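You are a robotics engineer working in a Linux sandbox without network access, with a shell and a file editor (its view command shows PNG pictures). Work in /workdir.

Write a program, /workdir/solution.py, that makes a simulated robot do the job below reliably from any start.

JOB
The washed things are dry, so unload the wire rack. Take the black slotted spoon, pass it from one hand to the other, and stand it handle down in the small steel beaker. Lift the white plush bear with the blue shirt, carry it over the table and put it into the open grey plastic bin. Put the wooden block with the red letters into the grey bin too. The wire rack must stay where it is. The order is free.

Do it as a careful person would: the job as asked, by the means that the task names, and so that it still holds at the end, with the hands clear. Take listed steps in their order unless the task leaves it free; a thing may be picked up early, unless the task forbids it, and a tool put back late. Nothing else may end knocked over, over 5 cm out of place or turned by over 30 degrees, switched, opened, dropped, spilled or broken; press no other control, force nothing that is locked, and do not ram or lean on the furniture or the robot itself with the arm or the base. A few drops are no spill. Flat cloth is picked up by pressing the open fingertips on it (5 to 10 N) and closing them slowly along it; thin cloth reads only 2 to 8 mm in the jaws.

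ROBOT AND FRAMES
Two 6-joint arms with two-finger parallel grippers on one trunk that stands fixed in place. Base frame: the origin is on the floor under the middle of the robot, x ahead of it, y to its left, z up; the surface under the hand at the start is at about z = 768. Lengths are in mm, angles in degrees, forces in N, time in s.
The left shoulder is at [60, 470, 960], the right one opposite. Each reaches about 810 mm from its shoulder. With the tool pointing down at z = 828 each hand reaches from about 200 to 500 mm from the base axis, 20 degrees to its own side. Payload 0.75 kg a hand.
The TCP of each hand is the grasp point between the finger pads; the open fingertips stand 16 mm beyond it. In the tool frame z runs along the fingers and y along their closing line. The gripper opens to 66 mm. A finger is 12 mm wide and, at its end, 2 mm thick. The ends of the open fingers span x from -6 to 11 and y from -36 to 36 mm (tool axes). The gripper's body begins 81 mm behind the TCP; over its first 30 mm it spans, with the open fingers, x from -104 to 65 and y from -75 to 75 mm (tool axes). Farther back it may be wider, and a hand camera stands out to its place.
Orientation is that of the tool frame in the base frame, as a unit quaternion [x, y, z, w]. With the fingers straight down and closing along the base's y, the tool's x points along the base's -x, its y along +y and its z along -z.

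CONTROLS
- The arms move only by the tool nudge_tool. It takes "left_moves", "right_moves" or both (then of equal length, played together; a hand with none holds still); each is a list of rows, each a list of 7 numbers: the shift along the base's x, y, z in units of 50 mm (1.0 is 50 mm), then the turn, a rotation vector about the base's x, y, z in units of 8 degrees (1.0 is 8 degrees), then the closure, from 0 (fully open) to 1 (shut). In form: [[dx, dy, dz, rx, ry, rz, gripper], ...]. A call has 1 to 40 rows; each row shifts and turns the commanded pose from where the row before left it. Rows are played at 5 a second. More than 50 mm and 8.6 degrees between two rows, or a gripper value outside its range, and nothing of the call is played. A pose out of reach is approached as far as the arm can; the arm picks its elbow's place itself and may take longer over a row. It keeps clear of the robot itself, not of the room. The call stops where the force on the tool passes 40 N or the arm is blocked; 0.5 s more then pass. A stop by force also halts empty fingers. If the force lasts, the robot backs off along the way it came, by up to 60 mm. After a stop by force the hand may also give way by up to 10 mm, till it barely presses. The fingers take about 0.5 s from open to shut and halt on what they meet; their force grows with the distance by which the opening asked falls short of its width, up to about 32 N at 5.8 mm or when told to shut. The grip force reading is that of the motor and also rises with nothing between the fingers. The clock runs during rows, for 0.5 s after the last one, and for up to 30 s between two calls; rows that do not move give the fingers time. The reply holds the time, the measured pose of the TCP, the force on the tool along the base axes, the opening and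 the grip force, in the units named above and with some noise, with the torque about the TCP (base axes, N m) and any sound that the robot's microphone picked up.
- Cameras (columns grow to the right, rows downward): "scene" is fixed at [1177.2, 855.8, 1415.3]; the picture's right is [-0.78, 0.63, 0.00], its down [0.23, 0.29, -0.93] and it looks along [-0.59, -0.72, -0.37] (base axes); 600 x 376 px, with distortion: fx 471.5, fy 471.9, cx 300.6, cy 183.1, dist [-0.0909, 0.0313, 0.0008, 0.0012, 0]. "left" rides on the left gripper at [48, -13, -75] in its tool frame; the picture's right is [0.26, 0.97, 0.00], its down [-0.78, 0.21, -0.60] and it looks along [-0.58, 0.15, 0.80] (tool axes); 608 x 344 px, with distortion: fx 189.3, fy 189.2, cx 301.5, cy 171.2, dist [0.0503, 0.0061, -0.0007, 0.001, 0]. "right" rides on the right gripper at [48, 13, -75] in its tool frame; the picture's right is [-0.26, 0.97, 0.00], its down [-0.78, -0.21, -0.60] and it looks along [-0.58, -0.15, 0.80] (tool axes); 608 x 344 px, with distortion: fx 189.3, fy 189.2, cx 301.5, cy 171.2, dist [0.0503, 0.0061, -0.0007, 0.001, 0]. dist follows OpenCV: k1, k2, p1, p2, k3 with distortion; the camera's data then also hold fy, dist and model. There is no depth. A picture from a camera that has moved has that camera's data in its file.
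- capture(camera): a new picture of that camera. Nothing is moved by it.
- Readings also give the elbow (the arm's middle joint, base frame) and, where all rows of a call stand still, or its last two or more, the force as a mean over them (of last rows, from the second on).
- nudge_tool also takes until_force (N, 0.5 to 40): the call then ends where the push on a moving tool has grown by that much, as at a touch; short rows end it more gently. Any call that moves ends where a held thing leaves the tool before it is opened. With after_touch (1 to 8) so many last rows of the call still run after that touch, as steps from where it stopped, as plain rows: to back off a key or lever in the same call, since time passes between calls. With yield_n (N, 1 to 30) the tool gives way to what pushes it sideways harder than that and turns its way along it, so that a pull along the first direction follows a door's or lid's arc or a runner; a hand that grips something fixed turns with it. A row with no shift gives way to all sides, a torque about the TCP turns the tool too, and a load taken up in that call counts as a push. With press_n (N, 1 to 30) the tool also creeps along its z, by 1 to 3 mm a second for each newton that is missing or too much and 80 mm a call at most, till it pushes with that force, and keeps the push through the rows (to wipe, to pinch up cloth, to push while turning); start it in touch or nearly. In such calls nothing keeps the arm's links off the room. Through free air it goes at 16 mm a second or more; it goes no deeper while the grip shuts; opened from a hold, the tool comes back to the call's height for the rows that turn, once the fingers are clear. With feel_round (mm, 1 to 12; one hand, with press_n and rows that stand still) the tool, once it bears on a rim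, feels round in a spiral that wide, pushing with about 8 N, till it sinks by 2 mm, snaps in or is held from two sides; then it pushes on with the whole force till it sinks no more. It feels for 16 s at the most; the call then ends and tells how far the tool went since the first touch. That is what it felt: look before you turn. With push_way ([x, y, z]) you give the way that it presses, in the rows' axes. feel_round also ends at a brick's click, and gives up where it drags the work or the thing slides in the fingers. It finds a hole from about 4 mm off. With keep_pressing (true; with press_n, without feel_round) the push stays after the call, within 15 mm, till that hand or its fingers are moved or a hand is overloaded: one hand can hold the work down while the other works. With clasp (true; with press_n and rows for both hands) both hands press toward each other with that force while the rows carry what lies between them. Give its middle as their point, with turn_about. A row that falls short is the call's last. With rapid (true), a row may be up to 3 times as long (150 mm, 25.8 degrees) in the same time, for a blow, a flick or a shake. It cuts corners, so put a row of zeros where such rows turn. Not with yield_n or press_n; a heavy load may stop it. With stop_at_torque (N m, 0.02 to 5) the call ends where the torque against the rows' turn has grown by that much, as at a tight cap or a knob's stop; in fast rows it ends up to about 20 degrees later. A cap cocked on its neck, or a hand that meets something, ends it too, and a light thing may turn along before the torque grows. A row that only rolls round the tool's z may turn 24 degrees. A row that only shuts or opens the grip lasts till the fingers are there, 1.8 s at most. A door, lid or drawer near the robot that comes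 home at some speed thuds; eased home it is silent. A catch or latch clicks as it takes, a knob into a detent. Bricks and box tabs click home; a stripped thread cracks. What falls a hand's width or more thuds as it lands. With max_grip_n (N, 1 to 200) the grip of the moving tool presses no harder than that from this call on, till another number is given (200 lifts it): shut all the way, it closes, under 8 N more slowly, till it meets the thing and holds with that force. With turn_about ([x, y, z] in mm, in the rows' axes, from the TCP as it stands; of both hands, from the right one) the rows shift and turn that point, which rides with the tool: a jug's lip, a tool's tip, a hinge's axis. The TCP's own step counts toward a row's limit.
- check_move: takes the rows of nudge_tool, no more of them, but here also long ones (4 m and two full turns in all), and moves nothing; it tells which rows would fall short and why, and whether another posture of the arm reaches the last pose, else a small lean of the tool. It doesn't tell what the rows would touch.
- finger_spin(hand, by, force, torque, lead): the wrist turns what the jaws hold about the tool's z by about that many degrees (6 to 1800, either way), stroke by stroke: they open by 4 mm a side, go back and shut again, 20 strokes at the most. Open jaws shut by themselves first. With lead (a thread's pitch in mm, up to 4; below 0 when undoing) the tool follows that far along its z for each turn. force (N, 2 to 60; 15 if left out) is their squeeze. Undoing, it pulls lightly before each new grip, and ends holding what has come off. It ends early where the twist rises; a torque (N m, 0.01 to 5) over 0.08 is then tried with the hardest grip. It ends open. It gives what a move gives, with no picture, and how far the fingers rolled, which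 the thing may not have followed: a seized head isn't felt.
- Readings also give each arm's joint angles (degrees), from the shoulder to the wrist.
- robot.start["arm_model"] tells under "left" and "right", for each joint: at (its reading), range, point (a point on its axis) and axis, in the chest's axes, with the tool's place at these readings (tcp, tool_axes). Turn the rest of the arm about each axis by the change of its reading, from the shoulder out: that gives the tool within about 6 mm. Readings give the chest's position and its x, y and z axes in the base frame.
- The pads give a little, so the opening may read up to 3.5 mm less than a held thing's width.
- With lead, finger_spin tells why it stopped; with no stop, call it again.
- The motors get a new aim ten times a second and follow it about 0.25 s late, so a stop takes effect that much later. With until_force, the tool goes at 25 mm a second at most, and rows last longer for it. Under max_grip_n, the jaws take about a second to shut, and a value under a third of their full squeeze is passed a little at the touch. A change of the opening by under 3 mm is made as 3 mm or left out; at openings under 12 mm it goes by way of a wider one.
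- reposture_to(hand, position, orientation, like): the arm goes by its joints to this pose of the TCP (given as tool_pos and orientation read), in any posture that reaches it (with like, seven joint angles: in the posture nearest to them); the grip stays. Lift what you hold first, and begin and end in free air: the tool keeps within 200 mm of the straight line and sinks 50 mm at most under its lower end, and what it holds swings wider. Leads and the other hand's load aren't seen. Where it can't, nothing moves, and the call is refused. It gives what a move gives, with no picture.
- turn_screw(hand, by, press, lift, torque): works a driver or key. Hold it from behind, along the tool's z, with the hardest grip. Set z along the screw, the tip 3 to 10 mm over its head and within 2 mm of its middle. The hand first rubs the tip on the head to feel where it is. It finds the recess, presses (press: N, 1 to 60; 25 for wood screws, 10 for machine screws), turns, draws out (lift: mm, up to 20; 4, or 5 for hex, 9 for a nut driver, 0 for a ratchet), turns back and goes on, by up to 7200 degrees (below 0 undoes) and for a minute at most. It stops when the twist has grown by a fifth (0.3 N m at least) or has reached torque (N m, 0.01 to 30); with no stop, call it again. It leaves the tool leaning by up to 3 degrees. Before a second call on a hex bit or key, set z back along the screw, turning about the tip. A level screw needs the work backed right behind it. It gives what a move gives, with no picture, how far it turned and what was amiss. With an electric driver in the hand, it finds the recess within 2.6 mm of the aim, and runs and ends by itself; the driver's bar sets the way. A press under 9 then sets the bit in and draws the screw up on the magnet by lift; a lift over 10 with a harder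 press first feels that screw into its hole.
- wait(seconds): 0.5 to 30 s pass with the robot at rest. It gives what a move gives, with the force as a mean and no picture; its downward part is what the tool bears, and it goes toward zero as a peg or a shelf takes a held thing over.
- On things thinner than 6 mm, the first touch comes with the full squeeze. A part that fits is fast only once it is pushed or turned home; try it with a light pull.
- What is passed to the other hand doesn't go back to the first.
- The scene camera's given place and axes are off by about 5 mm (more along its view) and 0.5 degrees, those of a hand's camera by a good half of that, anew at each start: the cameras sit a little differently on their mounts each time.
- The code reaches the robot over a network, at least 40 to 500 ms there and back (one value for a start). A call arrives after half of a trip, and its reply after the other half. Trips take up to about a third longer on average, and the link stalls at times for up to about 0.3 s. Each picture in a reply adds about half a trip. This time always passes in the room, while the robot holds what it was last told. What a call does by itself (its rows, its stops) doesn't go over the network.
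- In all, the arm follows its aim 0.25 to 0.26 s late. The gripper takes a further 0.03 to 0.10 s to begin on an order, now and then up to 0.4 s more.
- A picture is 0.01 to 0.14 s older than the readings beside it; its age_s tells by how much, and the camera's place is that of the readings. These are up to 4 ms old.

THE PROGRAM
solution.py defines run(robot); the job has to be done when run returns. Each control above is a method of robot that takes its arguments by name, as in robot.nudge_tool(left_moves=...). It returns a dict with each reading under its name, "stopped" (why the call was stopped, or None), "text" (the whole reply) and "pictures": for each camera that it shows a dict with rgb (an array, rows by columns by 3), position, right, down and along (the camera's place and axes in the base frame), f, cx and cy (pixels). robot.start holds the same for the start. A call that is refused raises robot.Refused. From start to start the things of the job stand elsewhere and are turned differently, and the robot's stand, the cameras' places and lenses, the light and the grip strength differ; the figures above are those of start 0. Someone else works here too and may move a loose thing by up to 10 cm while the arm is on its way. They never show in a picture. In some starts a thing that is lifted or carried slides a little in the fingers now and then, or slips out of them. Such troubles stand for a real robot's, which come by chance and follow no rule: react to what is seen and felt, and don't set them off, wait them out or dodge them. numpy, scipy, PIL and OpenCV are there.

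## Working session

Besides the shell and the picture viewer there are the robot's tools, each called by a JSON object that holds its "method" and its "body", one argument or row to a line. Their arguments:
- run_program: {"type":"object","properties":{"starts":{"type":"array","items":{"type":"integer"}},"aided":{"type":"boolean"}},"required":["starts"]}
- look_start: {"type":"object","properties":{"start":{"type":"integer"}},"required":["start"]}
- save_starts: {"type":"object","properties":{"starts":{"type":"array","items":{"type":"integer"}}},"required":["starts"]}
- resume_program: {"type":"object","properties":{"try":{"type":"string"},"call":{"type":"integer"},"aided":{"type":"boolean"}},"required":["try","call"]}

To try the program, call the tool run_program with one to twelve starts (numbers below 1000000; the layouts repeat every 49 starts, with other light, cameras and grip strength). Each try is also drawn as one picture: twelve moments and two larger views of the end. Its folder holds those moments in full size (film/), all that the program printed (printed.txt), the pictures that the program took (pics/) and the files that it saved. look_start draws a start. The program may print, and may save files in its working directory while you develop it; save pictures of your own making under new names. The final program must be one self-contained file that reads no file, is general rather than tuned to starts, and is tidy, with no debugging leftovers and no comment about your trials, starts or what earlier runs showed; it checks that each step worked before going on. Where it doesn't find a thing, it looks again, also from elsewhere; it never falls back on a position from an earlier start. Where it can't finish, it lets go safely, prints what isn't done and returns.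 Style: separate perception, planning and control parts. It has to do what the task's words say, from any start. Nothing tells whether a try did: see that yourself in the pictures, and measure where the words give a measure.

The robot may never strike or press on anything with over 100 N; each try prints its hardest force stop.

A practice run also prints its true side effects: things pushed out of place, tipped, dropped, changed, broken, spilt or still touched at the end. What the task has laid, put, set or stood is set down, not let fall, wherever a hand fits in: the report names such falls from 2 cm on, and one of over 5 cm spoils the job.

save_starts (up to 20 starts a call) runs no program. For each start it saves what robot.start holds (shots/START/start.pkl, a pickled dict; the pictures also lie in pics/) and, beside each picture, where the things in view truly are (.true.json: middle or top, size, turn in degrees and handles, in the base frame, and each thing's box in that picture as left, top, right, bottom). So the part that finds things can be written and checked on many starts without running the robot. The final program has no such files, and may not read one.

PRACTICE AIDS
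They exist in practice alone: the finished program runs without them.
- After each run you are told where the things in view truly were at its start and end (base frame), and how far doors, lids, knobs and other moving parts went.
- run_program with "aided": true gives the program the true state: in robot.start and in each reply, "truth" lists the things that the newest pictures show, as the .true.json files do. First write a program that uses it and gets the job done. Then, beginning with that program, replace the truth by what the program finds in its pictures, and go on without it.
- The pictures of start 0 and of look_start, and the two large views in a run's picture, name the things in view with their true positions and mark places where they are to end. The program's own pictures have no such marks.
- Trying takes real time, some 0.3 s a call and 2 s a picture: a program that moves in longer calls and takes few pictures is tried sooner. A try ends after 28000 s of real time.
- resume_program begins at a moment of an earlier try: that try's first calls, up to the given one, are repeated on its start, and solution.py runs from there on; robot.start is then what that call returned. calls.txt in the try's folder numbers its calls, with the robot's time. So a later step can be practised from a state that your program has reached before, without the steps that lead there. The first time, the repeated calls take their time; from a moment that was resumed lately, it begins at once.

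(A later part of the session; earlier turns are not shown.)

```bash
cd /workdir; cat src/30_plan.py
```

```text
# ---------------------------------------------------------------- planning

CRUISE = TABLE + 145  # what is above this passes over everything on the table
JOINT_LIMITS = np.array([[-120, 120], [13, 150], [31, 155], [-165, 165], [15, 121], [-168, 168]])
JOINT_MARGINS = np.array([20, 8, 22, 60, 20, 25])


class Bulk:
    """The room that a gripper takes up, with what it holds, as convex pieces in the tool frame."""

    def __init__(self, width, thing=None, held=None):
        pieces = gripper_parts(width) + ([held.apply(piece) for piece in thing.pieces] if thing else [])
        planes = [np.unique(ConvexHull(piece).equations.round(4), axis=0) for piece in pieces]
        self.pieces, self.corners, self.planes = pieces, np.concatenate(pieces), np.concatenate(planes)
        self.firsts = np.cumsum([0] + [len(some) for some in planes[:-1]])
        self.box = self.corners.min(0) - 40, self.corners.max(0) + 40

    @cached_property
    def skin(self):
        middles = [(piece[:, None] + piece[None]).reshape(-1, 3) / 2 for piece in self.pieces if len(piece) <= 16]
        return np.unique(np.concatenate([self.corners] + middles), axis=0)

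    def lowest(self, pose):
        return pose.apply(self.corners)[:, 2].min()

    def gap(self, pose, obstacles):
        """The least distance to these points, up to 40; below zero if one is inside."""
        local = pose.local(obstacles)
        local = local[((local > self.box[0]) & (local < self.box[1])).all(1)]
        outside = local @ self.planes[:, :3].T + self.planes[:, 3]
        return np.maximum.reduceat(outside, self.firsts, axis=1).min(initial=40.0)

    def raised(self, pose, height):
        return pose.shifted(UP * max(height - self.lowest(pose), 0))


def backed(pose, distance):
    return pose.shifted(-distance * pose.R[:, 2])


def between(first, last, count):
    return [first.toward(last, share) for share in np.linspace(0, 1, count)]


def tilt_of(axis):
    return float(np.degrees(np.arccos(np.clip(axis[2], -1, 1))))


class Trouble(Exception):
    """A step didn't go as planned."""


class Planner:
    """Chooses paths of poses that an arm reaches at ease and that keep its gripper off everything."""

    def __init__(self, calibration, side):
        self.calibration, self.side = calibration, side
        self.shoulder = calibration.arms[side].shoulder

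    def strain(self, pose):
        """0 well within the joints' limits, 1 for each joint at its limit, infinite beyond."""
        q = self.calibration.joints(self.side, pose)
        room = np.minimum(q - JOINT_LIMITS[:, 0], JOINT_LIMITS[:, 1] - q) / JOINT_MARGINS
        return np.inf if room.min() < 0 else float((np.maximum(1 - room, 0) ** 2).sum())

    def choose(self, purpose, options, bulk, obstacles, wanted=15.0):
        """The best path of the options (cost, path), weighing strain and any gap under the wanted one."""
        best, least = None, 12.0
        for cost, path in sorted(options, key=lambda option: option[0]):
            if cost >= least:
                break
            cost += max(map(self.strain, path))
            if cost >= least:
                continue
            poses = [pose for ends in zip(path, path[1:]) for pose in between(*ends, 6)] or path
            crowding = 0
            for pose in sorted(poses, key=lambda pose: pose.p[2]):
                crowding = max(crowding, 6 * max(1 - bulk.gap(pose, obstacles) / wanted, 0) ** 2)
                if cost + crowding >= least:
                    break
            else:
                best, least = path, cost + crowding
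        if best is None:
            raise Trouble(f"the {self.side} hand has no room or reach to {purpose}")
        DEBUG(purpose, self, least, best, bulk, obstacles)
        return best

    def route(self, first, last, bulk):
        """A way by the joints that sinks no lower than its ends or the cruising height."""
        arm, (foot, *_) = self.calibration.arms[self.side], self.calibration.parts(self.side)
        q_first, q_last = (arm.inverse(foot.inv() @ pose) for pose in (first, last))
        floor = min(bulk.lowest(first), bulk.lowest(last), CRUISE)
        count = int(max(abs(q_last - q_first).max() / 6.5, norm(last.p - first.p) / 33)) + 1
        poses = [foot @ arm.forward(q) for q in np.linspace(q_first, q_last, count + 1)[1:-1]]
        return [bulk.raised(pose, floor) for pose in poses] + [last]

    def swing(self, first, last):
        """A cost for how far the joints must turn."""
        return abs(self.calibration.joints(self.side, first) - self.calibration.joints(self.side, last)).max() / 300

    def viewpoint(self, now, bulk, view, points, distance, leans, obstacles, tried):
        """A pose from which the camera sees the points past the fingers, away from the poses tried before."""
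        mount, sight, options = self.calibration.mount(self.side), turn([0, -12, 0]) @ UP, []
        middle, points = (points.min(0) + points.max(0)) / 2, points[::len(points) // 60 + 1]
        for yaw, lean, share in product(range(-180, 180, 20), leans, (0.85, 1, 1.25, 1.55, 1.9)):
            R = hand_axes(yaw, lean)
            pose = bulk.raised(Pose(middle - R @ (mount.p + share * distance * sight), R), CRUISE)
            hidden = 1 - sample(view.clear, view.project(points, pose @ mount)).mean()
            repeated = sum(norm(pose.p - other.p) < 120 and pose.R[:, 0] @ other.R[:, 0] > 0.5 for other in tried)
            cost = 8 * hidden + 3 * repeated + ((lean - leans[0]) / 50) ** 2 + 1.5 * abs(share - 1)
            options.append((cost + self.swing(now, pose), [pose]))
        return self.choose("look", options, bulk, obstacles, wanted=40)[0]

    def grasp(self, now, thing, place, grips, obstacles):
        """The pose above a thing and the pose at it."""
        bulk, options = Bulk(thing.opening), []
        for (cost, point, across, most), flip, lean in product(grips, (-90, 90), range(-56, 57, 8)):
            for roll in np.linspace(-most, most, 7):
                R = hand_axes(yaw_of(place.R[:, 0]) + across + flip, lean, roll)
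                pose = bulk.raised(Pose(place.apply(point) - R @ PAD, R), TABLE + 2)
                above = backed(pose, (CRUISE - 15 - bulk.lowest(pose)) / max(-R[2, 2], 0.6))
                unseen = max((place.p - pose.p) @ R[:, 0], 0) / 20
                options.append((cost + unseen + (lean / 40) ** 2 + (roll / most) ** 2, [above, pose]))
        return self.choose(f"take the {thing.name}", options, bulk, obstacles)

    def lift(self, now, bulk, obstacles):
        """A way up to the cruising height."""
        options, inward = [], unit(flat(self.shoulder - now.p))
        for side_step, drift in product([np.zeros(3), *(12 * circle(8))], (0, 0.3, 0.6, 0.9)):
            clear = now.shifted(side_step + 25 * UP)
            top = clear.shifted((UP + drift * inward) * max(CRUISE - bulk.lowest(clear), 0))
            options.append((drift + norm(side_step) / 50, [clear, top]))
        try:
            return self.choose("rise", options, bulk, obstacles, wanted=22)
        except Trouble:
            return [backed(now, 40), bulk.raised(backed(now, 100), CRUISE)]

    def drop_off(self, now, bulk, thing, held, berths, leans, obstacles):
        """The pose above one of the berths (a point to rest on and a yaw) and the pose that sets a held thing on it."""
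        options = []
        for (spot, yaw), lean, roll in product(berths, leans, (-12, 0, 12)):
            R = hand_axes(0, lean, roll) @ held.R
            place = Pose(at_height(spot, TABLE - 50), turn((yaw - yaw_of(R[:, 0])) * UP) @ R)
            pose = bulk.raised(place @ held.inv(), spot[2])
            cost = (tilt_of(abs(R[:, 2])) / 30) ** 2 + (lean / 60) ** 2 + self.swing(now, pose)
            for drift in (0, 0.35):
                way = UP + drift * unit(flat(self.shoulder - pose.p))
                options.append((cost + drift, [pose.shifted(way * (CRUISE - spot[2])), pose]))
        return self.choose(f"set the {thing.name} down", options, bulk, obstacles, wanted=18)

    def receive(self, spoon, flip):
        """Poses that look at a spoon held out, stand before its head, and take the head flat between the pads."""
        R = turn([0, 5, 0]) @ turn([180 * flip, 0, 0]) @ np.array([[0, 0, -1], [-1, 0, 0], [0, 1, 0]]) @ turn([0, 15, 0])
        grip = spoon @ Pose([77, 0, -3] - R @ PAD, R)
        look = backed(grip, 130).twisted(np.r_[42 * unit(np.cross(spoon.R[:, 0], UP)), 0, 0, 0], grip.p)
        return [look, backed(grip, 75), grip]

    def handover(self, giver, held, obstacles):
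        """Where the giving hand holds the spoon out to this one, and which way up this hand takes it."""
        options, choices, toward = [], {}, np.sign(self.shoulder[1])
        giving = Bulk(10, SPOON, held)
        for x, y, yaw, rise in product((400, 450, 500), (-40, 10, 60), (75, 90, 105, 120), (10, 20, 30, 40)):
            R = turn(toward * yaw * UP) @ turn([0, -rise, 0])
            offer = giving.raised(Pose([x, toward * y, TABLE], R) @ held.inv(), CRUISE)
            cost = giver.strain(offer) + ((rise - 25) / 30) ** 2 + (y / 100) ** 2
            for flip in (0, 1):
                path = self.receive(offer @ held, flip)
                options.append((cost + abs(self.calibration.joints(self.side, path[-1])[5]) / 300, path))
                choices[id(path)] = offer, flip
        return choices[id(self.choose("take the spoon over", options, Bulk(OPENING), obstacles, wanted=30))]

    def insertion(self, now, bulk, held, mouth, obstacles):
        """Poses that bring the handle's end from above the beaker through its mouth down to its floor."""
        options, inward = [], unit(flat(self.shoulder - mouth))
        depth = BEAKER.rest - BEAKER.floor - 2
        for spin, tilt, bearing in product(range(0, 360, 15), (0, 6, 12, 18, 24), (-40, 0, 40)):
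            way, path = turn(bearing * UP) @ inward, []
            for height, lean in ((45, tilt), (-12, tilt), (-depth, min(tilt, 11))):
                R = turn(lean * np.cross(UP, way)) @ turn(spin * UP) @ turn([0, -90, 0])
                end = mouth + height * UP + way * np.tan(np.radians(lean)) * (height if height > -depth else height / 2)
                path.append(Pose(end - R @ SPOON.end, R) @ held.inv())
            options.append((((tilt - 3) / 14) ** 2 + abs(bearing) / 200 + self.swing(now, path[0]), path))
        return self.choose("stand the spoon in the beaker", options, bulk, obstacles)

    def lookout(self, rack):
        """A pose out of the other hand's way, from which the camera watches the rack and what is behind it."""
        side = np.sign(self.shoulder[1])
        return Pose([400, side * max(side * rack[1] + 360, 280), TABLE + 320], hand_axes(-side * 85, 38))
```

```bash
cd /workdir; cat src/15_shapes.py src/20_view.py
```

```text
# ---------------------------------------------------------------- shapes

def bent_wire(corners, radii, step):
    """Points and tangents along a closed wire with right-angled, rounded corners."""
    corners, out = np.array(corners, float), []
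    for i, (here, r) in enumerate(zip(corners, radii)):
        after, r_after = corners[(i + 1) % len(radii)], radii[(i + 1) % len(radii)]
        u, v = unit(here - corners[i - 1]), unit(after - here)
        count = max(1, round(1.6 * r / step))
        for t in (np.arange(count) + 0.5) / count * np.pi / 2:
            out.append((here + r * (u * (np.sin(t) - 1) + v * (1 - np.cos(t))), u * np.cos(t) + v * np.sin(t)))
        length = norm(after - here) - r - r_after
        count = round(length / step)
        out += [(here + v * (r + length * (k + 0.5) / count), v) for k in range(count)]
    return out


def rack_wires(step):
    """The rack: two loops of wire each way, their ends bent up. The origin is its middle, on the table."""
    out = []
    for order, half, inner, outer, low in (((0, 1, 2), 143.7, 32.1, 118.8, 2.5), ((1, 0, 2), 161.0, 12.0, 98.5, 7.2)):
        for sign in (-1, 1):
            a, b, top = sign * inner, sign * outer, 108.0
            corners = np.array([(half, a, low), (half, a, top), (half, b, top), (half, b, low),
                                (-half, b, low), (-half, b, top), (-half, a, top), (-half, a, low)])
            out += bent_wire(corners[:, order], [5, 17.5, 17.5, 5] * 2, step)
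    return np.array([o[0] for o in out]), np.array([o[1] for o in out])


RACK_POINTS, RACK_TANGENTS = rack_wires(9.0)


def camera_mount(side):
    """Where a hand's camera is meant to sit, in the tool frame."""
    s = 1 if side == "right" else -1
    axes = np.array([[-0.2561 * s, 0.9667, 0], [-0.7757, -0.2056 * s, -0.5967], [-0.5768, -0.1528 * s, 0.8025]])
    return Pose([48.2, 13.0 * s, -75.0], Rotation.from_matrix(axes.T).as_matrix())


def fingertip_outline(sign, width):
    """A fingertip as its camera sees it: a long edge, the two corners, the other long edge (tool frame)."""
    points = np.array([[14, 11.5, -9], [9, 0, 16], [-1.5, 0, 16], [-10.7, 2.6, -9]])
    return (points + [0, width / 2, 0]) * [1, sign, 1]


def gripper_parts(width):
    """Convex pieces that cover a gripper, each as its corners in the tool frame; the fingers come first."""
    finger = np.r_[grid([-1.5, 9], [0, 3], [16]), grid([-11, 14], [0, 12], [-9]), grid([-21, 20], [0, 33], [-36, -64])]
    fingers = [(finger + [0, width / 2, 0]) * [1, sign, 1] for sign in (-1, 1)]
    rail, bracket = grid([-36, 28], [-80, 80], [-64, -100]), grid([-116, 0], [-32, 32], [-90, -135])
    wrist, camera = grid([-32, 32], [-32, 32], [-100, -225]), grid([20, 65], [-28, 28], [-66, -111])
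    return fingers + [rail, bracket, wrist, camera]


PAD = np.array([3.0, 0.0, 5.0])  # the middle of the finger pads


# ---------------------------------------------------------------- perception: pictures

def sample(image, uv):
    """Bilinear lookup at pixel places; zero outside the image."""
    uv = np.asarray(uv, np.float32)
    count = uv.size // 2
    padded = np.full((-(-count // 1024) * 1024 + 1024, 2), -9, np.float32)
    padded[:count] = np.clip(uv.reshape(-1, 2), -9, 9999)
    values = cv2.remap(image, padded.reshape(-1, 1024, 2), None, cv2.INTER_LINEAR)
    return values.reshape(-1, *image.shape[2:])[:count].reshape(uv.shape[:-1] + image.shape[2:])


def blur(image, sigma):
    return cv2.GaussianBlur(np.asarray(image, np.float32), (0, 0), sigma)


def disc(size):
    return cv2.getStructuringElement(cv2.MORPH_ELLIPSE, (size, size))


def ramp(value, zero, one):
    return np.clip((value - zero) / (one - zero), 0, 1)


def ridges(image, sigma):
    """Scaled second derivatives, from which ridge_strength reads bright lines of any direction."""
    smooth = blur(image, sigma)
    parts = [cv2.Sobel(smooth, cv2.CV_32F, *order) for order in ((2, 0), (1, 1), (0, 2))]
    return np.stack(parts, -1) * np.float32(-sigma ** 2 / 4)


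def ridge_strength(ridge, normal):
    nx, ny = normal[..., 0], normal[..., 1]
    return ridge[..., 0] * nx * nx + 2 * ridge[..., 1] * nx * ny + ridge[..., 2] * ny * ny


class View:
    """A picture with its camera's pose, and with the pixels marked that the hands hide."""

    def __init__(self, picture, pose=None):
        self.rgb = np.asarray(picture["rgb"], np.uint8)
        self.focal = np.array([picture["f"], picture.get("fy", picture["f"])], float)
        self.centre = np.array([picture["cx"], picture["cy"]], float)
        self.dist = np.array(picture.get("dist", np.zeros(5)), float)
        axes = np.array([picture[key] for key in ("right", "down", "along")], float).T
        self.pose = pose or Pose(picture["position"], Rotation.from_matrix(axes).as_matrix())
        self.clear = np.ones(self.rgb.shape[:2], np.float32)

    def project(self, points, pose=None):
        """Pixel places of points; those beside or behind the camera land far outside the picture."""
        local = (pose or self.pose).local(points)
        depth = np.maximum(local[..., 2], np.hypot(local[..., 0], local[..., 1]) / 3 + 1e-6)
        x, y = local[..., 0] / depth, local[..., 1] / depth
        k1, k2, p1, p2, k3 = self.dist
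        r2 = x * x + y * y
        radial = 1 + r2 * (k1 + r2 * (k2 + r2 * k3))
        bent = np.stack([x * radial + 2 * p1 * x * y + p2 * (r2 + 2 * x * x),
                         y * radial + p1 * (r2 + 2 * y * y) + 2 * p2 * x * y], -1)
        return bent * self.focal + self.centre

    def ray(self, uv):
        plain = (np.asarray(uv, float) - self.centre) / self.focal
        plain = cv2.undistortPoints(plain.reshape(-1, 1, 2), np.eye(3), self.dist).reshape(-1, 2)
        return unit(np.c_[plain, np.ones(len(plain))] @ self.pose.R.T).reshape(np.shape(uv)[:-1] + (3,))

    def on_level(self, uv, z):
        """Where the pixels' rays reach the height z."""
        ray = self.ray(uv)
        return self.pose.p + ray * (z - self.pose.p[2]) / np.minimum(ray[..., 2:], -1e-3)

    def hide(self, corners, margin):
        """Mark a convex body as hiding what lies behind it."""
        share = np.linspace(0, 1, 9)[:, None, None, None]
        points = (corners[:, None] * share + corners[None] * (1 - share)).reshape(-1, 3)
        points = points[self.pose.local(points)[:, 2] > 5]
        if len(points) > 2:
            hull = cv2.convexHull(np.clip(self.project(points), -3000, 3000).astype(np.int32))
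            cv2.fillConvexPoly(self.clear, hull, 0)
            cv2.polylines(self.clear, [hull], True, 0, 2 * margin + 1)

    def sees(self, points):
        return sample(self.clear, self.project(points)) > 0.99

    @cached_property
    def log_rgb(self):
        return np.log(blur(self.rgb, 0.7) + 12)

    @cached_property
    def looks(self):
        """For each pixel, from 0 to 1, how it differs from the wooden table."""
        red, green, blue = np.moveaxis(self.log_rgb, -1, 0)
        tint = blue - red
        wood = red[(tint < -0.65) & (self.clear > 0)]
        light = red - (np.median(wood) if len(wood) > 500 else np.log(180, dtype=np.float32))
        grey = ramp(tint, -0.7, -0.25) * ramp(tint, 0.6, 0.3)
        return {"grey": ramp(tint, -0.7, -0.2), "blue": ramp(tint, 0.2, 0.8), "red": ramp(red - green, 0.25, 0.8),
                "white": grey * ramp(light, -0.7, -0.25), "dark": grey * ramp(light, -0.2, -0.65)}

    @cached_property
    def tabletop(self):
        """The clear pixels that have the table behind them: those within the hull of all the wood in view."""
        wood = cv2.erode(((self.looks["grey"] < 0.3) * self.clear).astype(np.uint8), disc(9))
        spots = self.on_level(np.r_[[[0, 0]], 2 * np.argwhere(wood[::2, ::2])[:, ::-1]], TABLE)[1:]
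        spots = spots[(spots[:, 0] > TABLE_FRONT - 40) & (np.hypot(spots[:, 0], spots[:, 1]) < 1300)]
        mask = np.zeros_like(self.clear)
        if len(spots) > 2:
            hull = spots[cv2.convexHull(spots[:, :2].astype(np.float32), returnPoints=False).ravel()]
            outline = np.linspace(hull, np.roll(hull, -1, 0), 12, axis=1).reshape(-1, 3)
            cv2.fillPoly(mask, [self.project(outline).round().astype(np.int32)], 1)
        return cv2.dilate(mask, disc(9)) * self.clear

    @cached_property
    def wiry(self):
        """How much greyer than its surroundings a thin thing is."""
        grey = self.log_rgb[..., 2] - self.log_rgb[..., 0]
        return np.minimum(cv2.morphologyEx(grey, cv2.MORPH_TOPHAT, disc(13)), 0.5)


# ---------------------------------------------------------------- perception: the rack as a landmark

class RackFit:
    """A camera's pose, found by laying the rack's wires over its picture."""

    def __init__(self, view, rack, pivot, spread, search):
        self.view, self.pivot, self.prior = view, pivot, np.diag(np.asarray(spread, float) ** -2)
        self.points, self.tangents = rack.apply(RACK_POINTS), RACK_TANGENTS @ rack.R.T
        self.ridges = {sigma: ridges(view.wiry, sigma) for sigma in (1.5, 2.5)}
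        guesses = [np.zeros(6)] + (self.rough_turns() if search else [])
        self.score, self.seen, twist, information = max(map(self.refine, guesses), key=lambda fit: fit[0])
        self.pose = view.pose.twisted(twist, pivot)
        lever = np.eye(6)
        lever[3:, :3] = np.radians(np.cross(np.eye(3), self.pose.p - pivot)).T
        self.covariance = lever @ np.linalg.inv(information) @ lever.T
        self.good = self.score > max(75, (0.42 if search else 0.45) * self.seen)

    def place(self, twist, points):
        return self.view.project(points, self.view.pose.twisted(twist, self.pivot))

    def wires(self, twist):
        """Which points are in view, their pixels, and the normals of the wires there."""
        uv = self.place(twist, self.points)
        along = unit(self.place(twist, self.points + self.tangents) - uv)
        seen = np.flatnonzero(sample(self.view.clear, uv) > 0.99)
        return seen, uv[seen], along[seen, ::-1] * [-1, 1]

    def rough_turns(self):
        seen, uv, normal = (part[::2] for part in self.wires(np.zeros(6)))
        slopes = np.stack([self.place(step, self.points[seen]) - uv for step in np.eye(6)[:3]])
        turns = grid(*[np.arange(-11, 11.1)] * 3)
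        ridge = sample(ridges(self.view.wiry, 3.0) * self.view.clear[..., None], uv + np.tensordot(turns, slopes, 1))
        score = np.clip(ridge_strength(ridge, normal), 0, 0.05).sum(1)
        return [np.r_[best, 0, 0, 0] for best in peaks(turns, score, apart=2.5, count=4)]

    def refine(self, twist):
        for span, sigma in ((8, 2.5), (6, 2.5), (5, 1.5), (4, 1.5), (3, 1.5), (2.5, 1.5), (2.5, 1.5)):
            seen, uv, normal = self.wires(twist)
            offsets = np.arange(-span, span + 0.01, 0.25)
            strength = ridge_strength(sample(self.ridges[sigma], uv[:, None] + offsets[:, None] * normal[:, None]),
                                      normal[:, None])
            best = (strength * np.exp(-0.5 * (offsets / span) ** 2)).argmax(1)
            peak = strength[np.arange(len(seen)), best]
            weight = np.minimum(peak / 0.06, 1) * (peak > 0.015) * (abs(offsets[best]) < span)
            target, points = uv + offsets[best, None] * normal, self.points[seen]
            for _ in range(2):
                miss, *moved = (((self.place(twist + step, points) - target) * normal).sum(1)
                                for step in np.r_[np.zeros((1, 6)), 0.1 * np.eye(6)])
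                slope = (np.array(moved) - miss) / 0.1
                trust = weight / (1 + (4 * miss / span) ** 2)
                information = (slope * trust) @ slope.T + self.prior
                twist = twist - np.linalg.solve(information, slope @ (trust * miss) + self.prior @ twist)
        return (weight * np.exp(-miss ** 2 / 2)).sum(), len(seen), twist, information


def peaks(places, scores, apart, count):
    """The best-scoring places that differ by more than apart in some coordinate."""
    found = []
    for index in np.argsort(-scores)[:2000]:
        if all((abs(places[index] - other) > apart).any() for other in found):
            found.append(places[index])
            if len(found) == count:
                break
    return found


def rack_candidates(view):
    """Likely poses of the rack, from a search over the table in front of the robot."""
    cell, low, size, border = 3.0, np.array([-100.0, -750.0]), (370, 500), 75
    places = low + cell * np.moveaxis(np.indices(size), 0, -1)
    levels = {}
    for height in (5, 108):
        uv = view.project(np.dstack([places, np.full(size, TABLE + height)]))
        levels[height] = ridges(sample(view.wiry * view.clear, uv).T, 1.8).transpose(1, 0, 2)
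    level = abs(RACK_TANGENTS[:, 2]) < 0.1
    poses, scores = [], []
    for yaw in np.arange(-90, 90, 3.0):
        R, total, strengths = turn(yaw * UP), 0, {}
        for point, tangent in zip(RACK_POINTS[level][::2], RACK_TANGENTS[level][::2]):
            kind = (5 if point[2] < 50 else 108, abs(tangent[0]) > 0.5)
            if kind not in strengths:
                strengths[kind] = np.clip(ridge_strength(levels[kind[0]], R[:, int(kind[1])]), 0, 0.05)
            i, j = border + np.round((R @ point)[:2] / cell).astype(int)
            total = total + strengths[kind][i:i + size[0] - 2 * border, j:j + size[1] - 2 * border]
        i, j = np.unravel_index(total.argmax(), total.shape)
        poses.append([*places[i + border, j + border], yaw])
        scores.append(total.max())
    best = peaks(np.array(poses), np.array(scores), apart=np.array([15, 15, 8]), count=3)
    return [Pose([x, y, TABLE], turn(yaw * UP)) for x, y, yaw in best]


def find_rack(view, least):
    """The rack's pose and the pose that the view then has; None if less than this share of its wires show."""
    fits = [(RackFit(view, rack, view.pose.p, [0.4, 0.4, 3, 30, 30, 4], search=False), rack)
            for rack in rack_candidates(view)]
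    fit, rack = max(fits, key=lambda pair: pair[0].score)
    if fit.score < max(60, least * fit.seen):
        return None
    # A camera's place and bearing are known better than where its rays meet the table.
    back = view.pose.minus(fit.pose) * [0, 0, 1, 1, 1, 0]
    return rack.twisted(back, fit.pose.p), fit.pose.twisted(back)


def fingertip_corners(view, outline):
    """The two corners of a dark fingertip that is expected near this outline, or None."""
    expected = view.project(outline)
    inside, edges = expected.mean(0), []
    for a, b, count in zip(expected[:-1], expected[1:], (20, 6, 20)):
        normal = unit(b - a)[::-1] * [-1, 1]
        share = (np.arange(count)[:, None] + 1.5) / (count + 2)
        edges.append((a + share * (b - a), normal * np.sign(normal @ (a - inside))))
    red = blur(view.rgb[..., 0], 0.6)
    capped, shifts = np.minimum(red, 130), grid(*[np.arange(-16, 17)] * 2)[:, None]
    contrast = sum((sample(capped, uv + shifts + 2 * n) - sample(capped, uv + shifts - 2 * n)).sum(1) for uv, n in edges)
    lines = []
    for uv, normal in edges:
        across = uv[:, None] + shifts[contrast.argmax()] + np.arange(-4, 4.01, 0.1)[:, None] * normal
        rise = sample(red, across + 0.7 * normal) - sample(red, across - 0.7 * normal)
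        sharp = rise.max(1) > 15
        if sharp.mean() < 0.7:
            return None
        found = across[np.arange(len(uv)), rise.argmax(1)][sharp].astype(np.float32)
        dx, dy, x, y = cv2.fitLine(found, cv2.DIST_HUBER, 0.3, 0.01, 0.01).ravel()
        lines.append(np.cross([x, y, 1], [dx, dy, 0]))
    corners = np.cross(lines[:2], lines[1:])
    corners = corners[:, :2] / (corners[:, 2:] + 1e-12)
    return corners if norm(np.diff(corners - expected[1:3], axis=0)) < 3 else None


class Calibration:
    """A Kalman filter for how the hands and their cameras truly lie, given the readings."""

    BASE = [0.3, 0.3, 1.5, 12, 12, 3]
    JOINTS, SAG, FOOT, MOUNT = [1.5, 1.5, 1.5, 3, 3, 3], [0.7], [0.4] * 3 + [2.5] * 3, [0.35] * 3 + [3] * 3
    PLAY = np.diag([0.25] * 3 + [1.0] * 3) ** 2
    DRIFT = np.diag([0, 0, 0.05, 0.4, 0.4, 0] + 2 * ([0.05] * 7 + [0] * 12)) ** 2

    def __init__(self, arms):
        self.arms = arms
        spread = np.array(self.BASE + 2 * (self.JOINTS + self.SAG + self.FOOT + self.MOUNT))
        self.covariance = np.diag(spread ** 2)
        self.adopt(np.zeros(len(spread)))

    def adopt(self, state):
        self.state, self.adopted = state, {side: self.parts(side, state) for side in SIDES}

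    def parts(self, side, state=None):
        """The transform of the arm's foot, its joint offsets, its sag, and its camera's mount."""
        if state is None:
            return self.adopted[side]
        joints, sag, foot, mount = np.split(state[6:].reshape(2, -1)[SIDES.index(side)], [6, 7, 13])
        foot = Pose().twisted(foot, self.arms[side].shoulder).twisted(state[:6], np.array([400, 0, TABLE]))
        return foot, joints, sag[0], camera_mount(side).twisted(mount)

    def offsets(self, side, pose, joints, sag):
        return joints + sag * (norm(flat(pose.p - self.arms[side].shoulder)) / 250 - 2) * np.eye(6)[1]

    def true(self, side, read, state=None):
        arm, (foot, joints, sag, _) = self.arms[side], self.parts(side, state)
        return foot @ arm.forward(arm.inverse(read) + self.offsets(side, read, joints, sag))

    def joints(self, side, true):
        """The joint angles that are read where the hand truly has this pose."""
        foot, joints, sag, _ = self.parts(side)
        pose = foot.inv() @ true
        return self.arms[side].inverse(pose) - self.offsets(side, pose, joints, sag)

    def reading(self, side, true):
        return self.arms[side].forward(self.joints(side, true))

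    def mount(self, side, state=None):
        return self.parts(side, state)[3]

    def camera(self, side, read, state=None):
        return self.true(side, read, state) @ self.mount(side, state)

    def slope(self, function, state):
        here = function(state)
        return here, np.array([function(state + 0.05 * step) - here for step in np.eye(len(state))]).T / 0.05

    def doubt(self, side, read):
        """How many degrees the camera's axes may still be off."""
        expected = self.camera(side, read)
        _, slope = self.slope(lambda state: self.camera(side, read, state).minus(expected)[:3], self.state)
        return float(np.sqrt(np.trace(slope @ self.covariance @ slope.T)))

    def update(self, miss, noise):
        """Take in a measurement, given as a function of the state that should be zero; False if it is absurd."""
        state = self.state
        for _ in range(2):
            here, slope = self.slope(miss, state)
            surprise, spread = slope @ (state - self.state) - here, slope @ self.covariance @ slope.T + noise
            gain = self.covariance @ slope.T @ np.linalg.inv(spread)
            state = self.state + gain @ surprise
        if surprise @ np.linalg.solve(spread, surprise) > 60:
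            return False
        self.covariance = self.covariance - gain @ slope @ self.covariance
        self.adopt(state)
        return True

    def learn_mount(self, side, view, width):
        """Learn the camera's mount from where the fingertips show."""
        for sign in (-1, 1):
            outline = fingertip_outline(sign, width)
            corners = fingertip_corners(view, view.pose.apply(self.mount(side).local(outline)))
            if corners is not None:
                self.update(lambda state: (view.project(outline[1:3], self.mount(side, state)) - corners).ravel(),
                            0.8 ** 2 * np.eye(4))

    def learn_pose(self, side, read, fit):
        """Learn from a camera's pose as it was fitted to the rack; False if the two don't agree."""
        self.covariance = self.covariance + self.DRIFT
        return self.update(lambda state: self.camera(side, read, state).minus(fit.pose), fit.covariance + self.PLAY)
```

```bash
cd /workdir; cat src/25_things.py; cat dev/show.py
```

```text
# ---------------------------------------------------------------- perception: the things

def circle(count):
    return np.array([heading(yaw) for yaw in np.arange(count) * 360 / count])


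def edge(look, points, outward, slack, depth=np.inf, weight=1.0):
    """Probes across an outline: just inside it the picture should have the look, just outside not."""
    return look, points - outward * np.minimum(slack, depth), points + outward * slack, weight


def ball_edge(look, middle, radii, eye, slack, count):
    toward = unit((eye - middle) / radii)
    across = unit(np.cross(toward, [1.0, 0.01, 0.0]))
    ring = circle(count)
    outline = (ring[:, :1] * across + ring[:, 1:2] * np.cross(toward, across)) * radii
    return edge(look, middle + outline, unit(outline), slack, depth=20)


def ball_skin(middle, radii):
    directions = grid(*[np.linspace(-1, 1, 7)] * 3)
    return middle + unit(directions[abs(directions).max(1) == 1]) * radii


class Thing:
    """What is known of a thing beforehand, in its own frame.

    look: how the picture looks at its origin      rest: the origin's height over the table
    period: the yaw after which it looks the same  cell: the steps of a search, in mm and degrees
    wobble: the roll, pitch and rise it may have   clearly: the contrast that its outline must have
    pieces: its convex parts, as surface points    distance: from how far it is best looked at
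    widths: what the gripper may read holding it
    probes(eye, slack): pairs of places on both sides of its outline, as it is seen from there
    grips(): for each way to take it a cost, the point, the yaw of the closing line, and the largest roll
    berths(): the spots and yaws at which it may lie in the bin
    """

    wobble, core, plain, leans, opening = (0, 0, 0), 1.0, True, (-12, 0, 15, 30, 45, 60), OPENING

    def mask(self, view):
        """The pixels that tell something about it."""
        return view.tabletop if self.plain else view.clear

    @cached_property
    def skin(self):
        return np.concatenate(self.pieces)

    def seated(self, pose):
        """Its pose in the tool frame after the fingers have closed on it."""
        return pose


class Beaker(Thing):
    """The origin is the middle of its mouth."""
    name, look, rest, period, cell, clearly, distance = "beaker", "dark", 100.0, 0, (7, 0), 0.6, 250
    floor, leans = 3.0, (15, 30, 45, 60)
    pieces = [np.concatenate([26 * circle(18) - UP * depth for depth in range(0, 101, 10)])]

    def probes(self, eye, slack):
        ring = circle(20)
        return [edge("dark", 24 * ring, ring, slack + 1), ("dark", 8 * ring[::2], (27 + slack) * ring[::2], 1.0)]


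class Bin(Thing):
    """The origin is the middle of its rim; x runs along it."""
    name, look, rest, period, cell, clearly, distance = "bin", "grey", 75.0, 180, (16, 9), 0.42, 370
    floor, half = 4.0, np.array([130, 95, 0])
    rim, along = map(np.array, zip(*bent_wire(half * [(1, 1, 0), (-1, 1, 0), (-1, -1, 0), (1, -1, 0)], [16] * 4, 9)))
    outward = np.cross(along, UP)
    wall = -12 * outward - rest * UP
    pieces = [(rim - 3 * outward + np.linspace(0, 1, 8)[:, None, None] * wall).reshape(-1, 3)]

    def probes(self, eye, slack):
        rim, outward, wall = self.rim[::2], self.outward[::2], self.wall[::2]
        faces_eye = ((eye - rim) * np.cross(wall, self.along[::2])).sum(-1, keepdims=True) > 0
        sight = unit(eye - rim)
        outward = unit(outward - (outward * sight).sum(-1, keepdims=True) * sight)
        return [edge("grey", rim + wall * faces_eye, outward, slack)]

    def holds(self, pose, point):
        return (abs(pose.local(point)) < self.half - 10)[:2].all()

    def apart(self, pose, other):
        """How far its corners lie apart in two poses."""
        return min(np.linalg.norm(pose.apply(self.rim) - other.apply(way * self.rim), axis=1).max() for way in (1, -1))


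class Block(Thing):
    """A cube; each face has a red frame, a pale band and a red sign."""
    name, look, rest, period, cell, clearly, distance = "block", "red", 17.0, 90, (4, 15), 0.25, 220
    wobble, widths, plain, opening = (4, 4, 2), (28, 39), False, 55
    pieces = [17 * grid(*[np.linspace(-1, 1, 4)] * 3)]
    faces = [turn(rotvec) for rotvec in ([0, 0, 0], [90, 0, 0], [-90, 0, 0], [0, 90, 0], [0, -90, 0])]
    square = np.array([turn(yaw * UP) @ [1, share, 0] for yaw in range(0, 360, 90) for share in (-0.75, 0, 0.75)])

    def probes(self, eye, slack):
        frame, band = (half * self.square + 17 * UP for half in (14.5, 10.8))
        return [("red", frame @ R.T, band @ R.T, np.maximum(unit(eye - 17 * R[:, 2]) @ R[:, 2] - 0.2, 0))
                for R in self.faces]

    def grips(self):
        return [(abs(skew) / 15, 2 * UP, yaw + skew, 18) for yaw in (0, 90) for skew in (-7, 0, 7)]

    def berths(self):
        return list(product(grid([-85, 85], [-36, -18, 0, 18, 36], [0]), range(0, 360, 90)))

    def seated(self, pose):
        return centred(pose, pose.R[:, abs(pose.R[1]).argmax()])


class Bear(Thing):
    """The origin is in its neck; x runs from the head to the feet."""
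    name, look, rest, period, cell, clearly, distance = "bear", "grey", 34.0, 360, (9, 18), 0.55, 260
    wobble, widths, core, plain = (0, 6, 5), (2, 55), 0.88, False
    head, head_size = np.array([-33.0, 0, 2]), np.array([35.0, 38, 34])
    shirt, shirt_size = np.array([26.0, 0, 0]), np.array([28.0, 37, 26])
    ears = [ball_skin([-60, y, 0], [14] * 3)[::4] for y in (-34, 34)]
    pieces = [np.concatenate([ball_skin(head, head_size + 2)] + ears), ball_skin([30, 0, 0], [30, 54, 30]),
              ball_skin([68, 0, 2], [24, 32, 22])]

    def probes(self, eye, slack):
        return [ball_edge("white", self.head, self.head_size, eye, slack + 2, 20),
                ball_edge("blue", self.shirt, self.shirt_size, eye, slack + 7, 20)]

    def grips(self):
        return [(abs(skew) / 20, np.array([2.0, 0, -3]), 90 + skew, 12) for skew in (-15, 0, 15)]

    def berths(self):
        return [(turn(yaw * UP) @ [x, y, 0], yaw) for yaw in (0, 180) for x in (-28, 8) for y in (-10, 10)]


class Spoon(Thing):
    """The origin is on the handle, near the head; x runs toward the head, z stands on its face."""
    name, look, rest, period, cell, clearly, distance = "spoon", "dark", 11.0, 360, (4, 4), 0.6, 270
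    wobble, widths = (12, 12, 7), (1, 45)
    end = np.array([-100.0, 0, 0])
    handle, round = grid(np.arange(-92, 20, 10), [0], [0]), circle(8)[3:6]
    girth = np.interp(handle[:, :1], [-92, -75, 18], [4.6, 5.3, 3.6])
    side = np.array([[23, 5.5, -1], [33, 11.5, -2], [43, 16, -3], [54, 19, -4], [66, 20.5, -5], [79, 20, -6],
                     [91, 17, -7], [102, 10.5, -7]])
    head = np.r_[side, [[107, 0, -7]], side[::-1] * [1, -1, 1]]
    outward = unit(np.cross(UP, np.gradient(head, axis=0)))
    pieces = [grid(np.arange(-100, 25, 8), [-5, 5], [-4, 4]), np.r_[head, head * [1, 0.4, 1] + 4 * UP]]

    def probes(self, eye, slack):
        across = unit(np.cross(eye - self.handle, [1.0, 0, 0]))
        sides = [edge("dark", self.handle + way * self.girth, way, slack, self.girth) for way in (across, -across)]
        return sides + [edge("dark", self.head, self.outward, slack, depth=5),
                        edge("dark", self.end + [4, 0, 0] + 4 * self.round, self.round, slack, depth=4, weight=2.0)]

    def grips(self):
        return [(abs(x + 58) / 30, np.array([x, 0.0, 2]), 90, 9) for x in (-73, -58, -43, -28)]

    def neck_grips(self):
        """Grips that leave the handle free for the beaker."""
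        return [(0, np.array([16.0, 0, 1]), 90, 9)]

    def seated(self, pose):
        return centred(pose, pose.R[:, 1])


BEAKER, BIN, BLOCK, BEAR, SPOON = Beaker(), Bin(), Block(), Bear(), Spoon()


def centred(pose, axis):
    """A pose in the tool frame, turned so that the axis lies along the closing line, and shifted between the pads."""
    pose = pose.twisted(np.r_[np.degrees(np.cross(axis * np.sign(axis[1]), [0, 1, 0])), 0, 0, 0], PAD)
    return pose.shifted([0, -pose.p[1], 0])


class Search:
    """Lays a thing's outline over pictures. A guess is a roll, pitch, yaw and shift that act between base and offset."""

    def __init__(self, thing, sights, offset=Pose()):
        self.thing, self.sights, self.offset = thing, sights, offset

    def frames(self, guesses):
        R = Rotation.from_euler("xyz", guesses[:, :3], degrees=True).as_matrix()
        return guesses[:, None, 3:] + (R @ self.offset.p)[:, None], R @ self.offset.R

    def contrast(self, guesses, slack):
        """For each view and guess, the contrast along the outline and the share of the outline that shows."""
        p, R = self.frames(guesses)
        results = []
        for view, base in self.sights:
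            camera, mask = base.inv() @ view.pose, self.thing.mask(view)
            eye = (camera.p - p) @ R
            reach = np.maximum(slack, 1.2 * np.linalg.norm(eye, axis=-1, keepdims=True) / view.focal[0])
            sums = np.zeros((3, len(guesses)))
            for look, inside, outside, weight in self.thing.probes(eye, reach):
                inside, outside = (view.project(points @ R.transpose(0, 2, 1) + p, camera) for points in (inside, outside))
                seen = sample(mask, inside) * sample(mask, outside)
                step = sample(view.looks[look], inside) - sample(view.looks[look], outside)
                sums += (weight * np.array([seen * step, seen, np.ones_like(seen)])).sum(-1)
            results.append(sums[:2] / (sums[2] + 1e-9))
        return np.stack(results, 1)

    def best(self, seeds, steps, spread):
        """Climb from the best seeds; spread tells how far each part of a guess is likely to lie from zero."""
        def score(guesses, slack):
            chunks = np.array_split(guesses, len(guesses) // 4000 + 1)
            return np.concatenate([self.contrast(chunk, slack)[0].sum(0) for chunk in chunks]) - 0.01 * (
                (guesses / np.maximum(spread, 1e-6)) ** 2).sum(1)

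        rng, coarse = np.random.default_rng(0), 0.8 * max(steps[3:])
        guesses = np.array(peaks(seeds, score(seeds, coarse), apart=2.5 * np.maximum(steps, 1), count=10))
        for scale in np.repeat(0.75 ** np.arange(8), 2):
            noise = rng.normal(size=(len(guesses), 20, 6)) * steps * scale
            trials = guesses[:, None] + np.concatenate([noise, -noise], 1)
            scores = score(trials.reshape(-1, 6), coarse * scale).reshape(len(guesses), -1)
            guesses = np.take_along_axis(trials, np.argsort(-scores)[:, :5, None], 1).mean(1)
        best = guesses[[score(guesses, 1.5).argmax()]]
        ((p,),), (R,) = self.frames(best)
        totals, shares = self.contrast(best, 1.5)[..., 0]
        index, pose = totals.argmax(), Pose(p, R)
        view, base = self.sights[index]
        in_view = view.sees((base @ pose).apply(self.thing.skin)).mean()
        return Sighting(self.thing, pose, totals[index] / max(shares[index], 0.3), shares[index], in_view)


class Sighting:
    """A thing's likeliest pose, judged in the view that shows it best."""

    def __init__(self, thing, pose, contrast, shown, in_view):
        self.pose, self.contrast, self.shown, self.in_view = pose, contrast, shown, in_view
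        self.fits = contrast > 0.8 * thing.clearly
        self.sure = contrast * min(shown / 0.6, 1) > thing.clearly and in_view > 0.8


def find(thing, views, near, radius):
    """The best match for a thing that lies on the table within the radius of a place."""
    base, (step, yaw_step) = Pose(at_height(near, TABLE + thing.rest)), thing.cell
    places = grid(*[np.arange(-radius, radius + 1, step)] * 2, [0])
    places = places[(np.linalg.norm(places, axis=1) <= radius) & (base.apply(places)[:, 0] > TABLE_FRONT)]
    likely = sum(sample(cv2.dilate(view.looks[thing.look] * thing.mask(view), disc(3)), view.project(base.apply(places)))
                 for view in views)
    places = places[np.argsort(-likely)[:max(30, (likely > 0.5).sum())]]
    yaws = np.arange(0, thing.period, yaw_step) if thing.period else [0]
    seeds = np.concatenate([np.c_[np.tile([0, 0, yaw], (len(places), 1)), places] for yaw in yaws])
    roll, pitch, height = thing.wobble
    found = Search(thing, [(view, base) for view in views]).best(
        seeds, np.array([roll / 2, pitch / 2, yaw_step / 1.5, step / 1.2, step / 1.2, height / 2]),
        np.array([roll, pitch, np.inf, np.inf, np.inf, height]))
    found.pose = base @ found.pose
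    return found


def follow(thing, sights, pose, pivot, spread):
    """The best match near a pose. Pose and pivot are in the frame that comes with each view; it turns about the pivot."""
    centre, spread = Pose(pivot), np.array(spread, float)
    seeds = np.r_[np.zeros((1, 6)), np.random.default_rng(0).normal(size=(3000, 6)) * spread]
    found = Search(thing, [(view, base @ centre) for view, base in sights], centre.inv() @ pose).best(
        seeds, np.minimum(spread / 2, [3, 3, 3, 4, 4, 4]), spread)
    found.pose = centre @ found.pose
    return found


def find_standing(views, beaker):
    """The best match for the spoon as it leans in the beaker, handle down."""
    for view in views:
        view.hide(beaker.apply(BEAKER.skin[::5]), 1)
    base = Pose(beaker.p - 50 * UP)
    seeds = grid(np.arange(0, 180, 30), [-82, -75, -68], np.arange(0, 360, 8), [0], [0], [0])
    found = Search(SPOON, [(view, base) for view in views], Pose([53, 0, 0])).best(
        seeds, np.array([20, 4, 6, 3, 3, 2]), np.array([np.inf, np.inf, np.inf, 5, 5, 4]))
    found.pose = base @ found.pose
    return found
# show.py run event-index... : pictures that a sighting used, with the fit drawn
import sys; sys.path.insert(0,'/workdir/dev')
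from t_find import *
TH={t.name:t for t in (BEAKER,BIN,BLOCK,BEAR,SPOON)}
def events(run): return pickle.load(open('/workdir/runs/'+run+'/log.pkl','rb'))[2]
def used(e,V):
    k=e['view']; vs=[V[k]]
    while k>0 and V[k-1].n==V[k].n-1 and len(vs)<3: k-=1; vs.insert(0,V[k])
    return vs
def tile(v,th,pose,label,mask=True):
    im=cv2.cvtColor(v.rgb,4).copy()
    if mask:
        cs,_=cv2.findContours((v.clear<.5).astype(np.uint8),cv2.RETR_LIST,cv2.CHAIN_APPROX_NONE); cv2.drawContours(im,cs,-1,(200,120,0),1)
    if th: draw(im,v,th,pose)
    cv2.putText(im,label,(3,338),0,.5,(0,255,255)); return im[:344] if im.shape[0]<=344 else im[16:360]
if __name__=='__main__':
    ims=[]
    for a in sys.argv[1:]:
        if 'start' in a: run=a; log,V=load(run); E=events(run); continue
        n=int(a); es=[e for e in E if e['n']==n]
        if not es: v=[v for v in V if v.n==n][0]; ims.append(tile(v,None,None,'%d %s'%(n,v.side))); continue
        for v in used(es[0],V):
            im=tile(v,TH[es[0]['thing']],Pose(*es[0]['pose']),'%d %s'%(v.n,v.side))
            ims.append(im)
    montage(ims,3,'/workdir/view/a.png')
```

{"method": "resume_program", "body": {
  "try": "009_start2",
  "call": 118,
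  "aided": true
}}

```text
start 2: the program ran to its end; ended at 505 s after 151 calls; force stops 0; side effects: slotted spoon is still touched; wire rack was to be left alone; picture: runs/010_start2/film.png
truly, at the start (base frame, mm): slotted spoon middle [291.0, -96.0, 779.0], turned -84.0 degrees; steel beaker top [394.0, 123.0, 771.0], turned 20.0 degrees; plush toy middle [476.0, -174.0, 802.0]; grey toy bin top [337.0, -565.0, 772.0], turned 101.0 degrees; letter block middle [482.0, -35.0, 785.0], turned -90.0 degrees; steel beaker middle [394.0, 123.0, 818.0], turned 20.0 degrees; wire rack middle [422.0, -115.0, 823.0], turned -91.0 degrees; grey toy bin middle [337.0, -565.0, 805.0], turned 101.0 degrees
truly, at the end (base frame, mm): slotted spoon middle [396.0, 114.0, 1027.0], turned -88.0 degrees; steel beaker top [396.0, 124.0, 771.0], turned 16.0 degrees; plush toy middle [353.0, -581.0, 802.0]; letter block middle [320.0, -487.0, 789.0], turned 11.0 degrees; steel beaker middle [396.0, 124.0, 818.0], turned 16.0 degrees; wire rack middle [395.0, -90.0, 823.0], turned -104.0 degrees
/59
  [108 425s] spot beaker c 0.55 s 1.00 v 1.00 fits [397.5 137.9 868. ] err [-0.6 -0.2  0.   0. ]
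  [110 429s] spot beaker c 0.66 s 1.00 v 1.00 sure [395.5 139.9 868. ] err [-2.6  1.9  0.   0. ]
  [113 434s] eased left [ 0.4  0.4 -0.5 -1.2  0.2 -1.6] F [-11.2   8.6  -1.6]
  [115 437s] eased left [-0.2 -0.2  0.3  1.4 -0.2 -0.8] F [ 3.9 -0.6  6.9]
  [117 440s] eased left [ 0.   0.2  0.  -0.7  0.   0. ] F [ 1.8 -0.1  6.1]
  [119 443s] eased left [-0.   0.2  0.1 -1.6  0.2  1.4] F [3.9 0.4 4.7]
    [121] TRUTH slotted spoon [290.0, 36.0, 843.0] -> [282.0, 46.0, 773.0] -25.0 89
  [126 449s] stands spoon c 0.35 s 0.28 v 0.47 NO [374.4 163.2 862.7] err [  87.9   99.8   93.8 -110.3]
Trouble: the spoon doesn't stand in the beaker
  [129 460s] spot spoon c 0.92 s 0.45 v 0.46 fits [282.4  61.  777.6] err [ -0.5   1.6   2.5 179.9]
  [130 460s] hint spoon c 0.92 s 0.45 v 0.46 fits [282.6  61.  778.5] err [  -0.5    1.5    3.2 -179.8]
  [132 464s] spot spoon c 0.84 s 0.97 v 1.00 sure [281.6  61.3 778.3] err [ -1.4   1.9   3.4 179.7]
  [132 464s] spot beaker c 0.95 s 1.00 v 1.00 sure [399.9 140.7 868. ] err [-0.2  1.6  0.   0. ]
  [132 464s] take the spoon left cost 9.7 gap -4 [-66  41  77  13  56  41] z [ 16   8 -98]
  [135 471s] confirm spoon c 0.78 s 0.80 v 0.88 sure [280.7  62.4 778.6] err [ -2.3   3.    3.7 179.3]
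  [139 476s] confirm spoon c 0.88 s 0.78 v 0.87 sure [281.2  62.2 778.7] err [ -1.8   2.8   3.9 179.4]
    [140] TRUTH wire rack [422.0, -115.0, 823.0] -> [422.0, -112.0, 823.0] -93.0 0
  [142 482s] eased left [-0.4 -0.2 -0.1  0.9 -1.6 -0.2] F [-0.4 -2.5  4.8]
    [143] TRUTH slotted spoon [282.0, 46.0, 773.0] -> [285.0, 53.0, 773.0] -30.0 89
    [143] TRUTH wire rack [421.0, -111.0, 823.0] -> [410.0, -101.0, 823.0] -93.0 0
  [143 484s] took left width 8.1 [-15.8   0.    7.7]
    [144] TRUTH wire rack [410.0, -101.0, 823.0] -> [395.0, -90.0, 823.0] -104.0 0
  [147 493s] spot beaker c 0.58 s 1.00 v 1.00 fits [396.9 136.3 868. ] err [-3.3 -2.7  0.   0. ]
  [147 493s] stand the spoon in the beaker left cost 3.9 gap 4 [ -23   37  104 -113   86  -24] z [   0 -100    9]
  [151 504s] held spoon c 0.06 s 0.02 v 0.11 NO [ 399.4  144.  1012.7] err [ -0.4  12.9 -10.3 171.3] change [ 1.   0.  -1.7] tip [-116.3    2.5   -3.1] tilt 2/47
  [151 504s] held spoon c 0.07 s 0.02 v 0.11 NO [ 400.   143.4 1012.8] err [   0.3   12.4  -10.2 -178.1] change [ 2.5  0.4 -1.3] tip [-116.3    1.5   -1.9] tilt 2/47
Trouble: the spoon is not to be seen in the left hand
False
cpu 18 s
```

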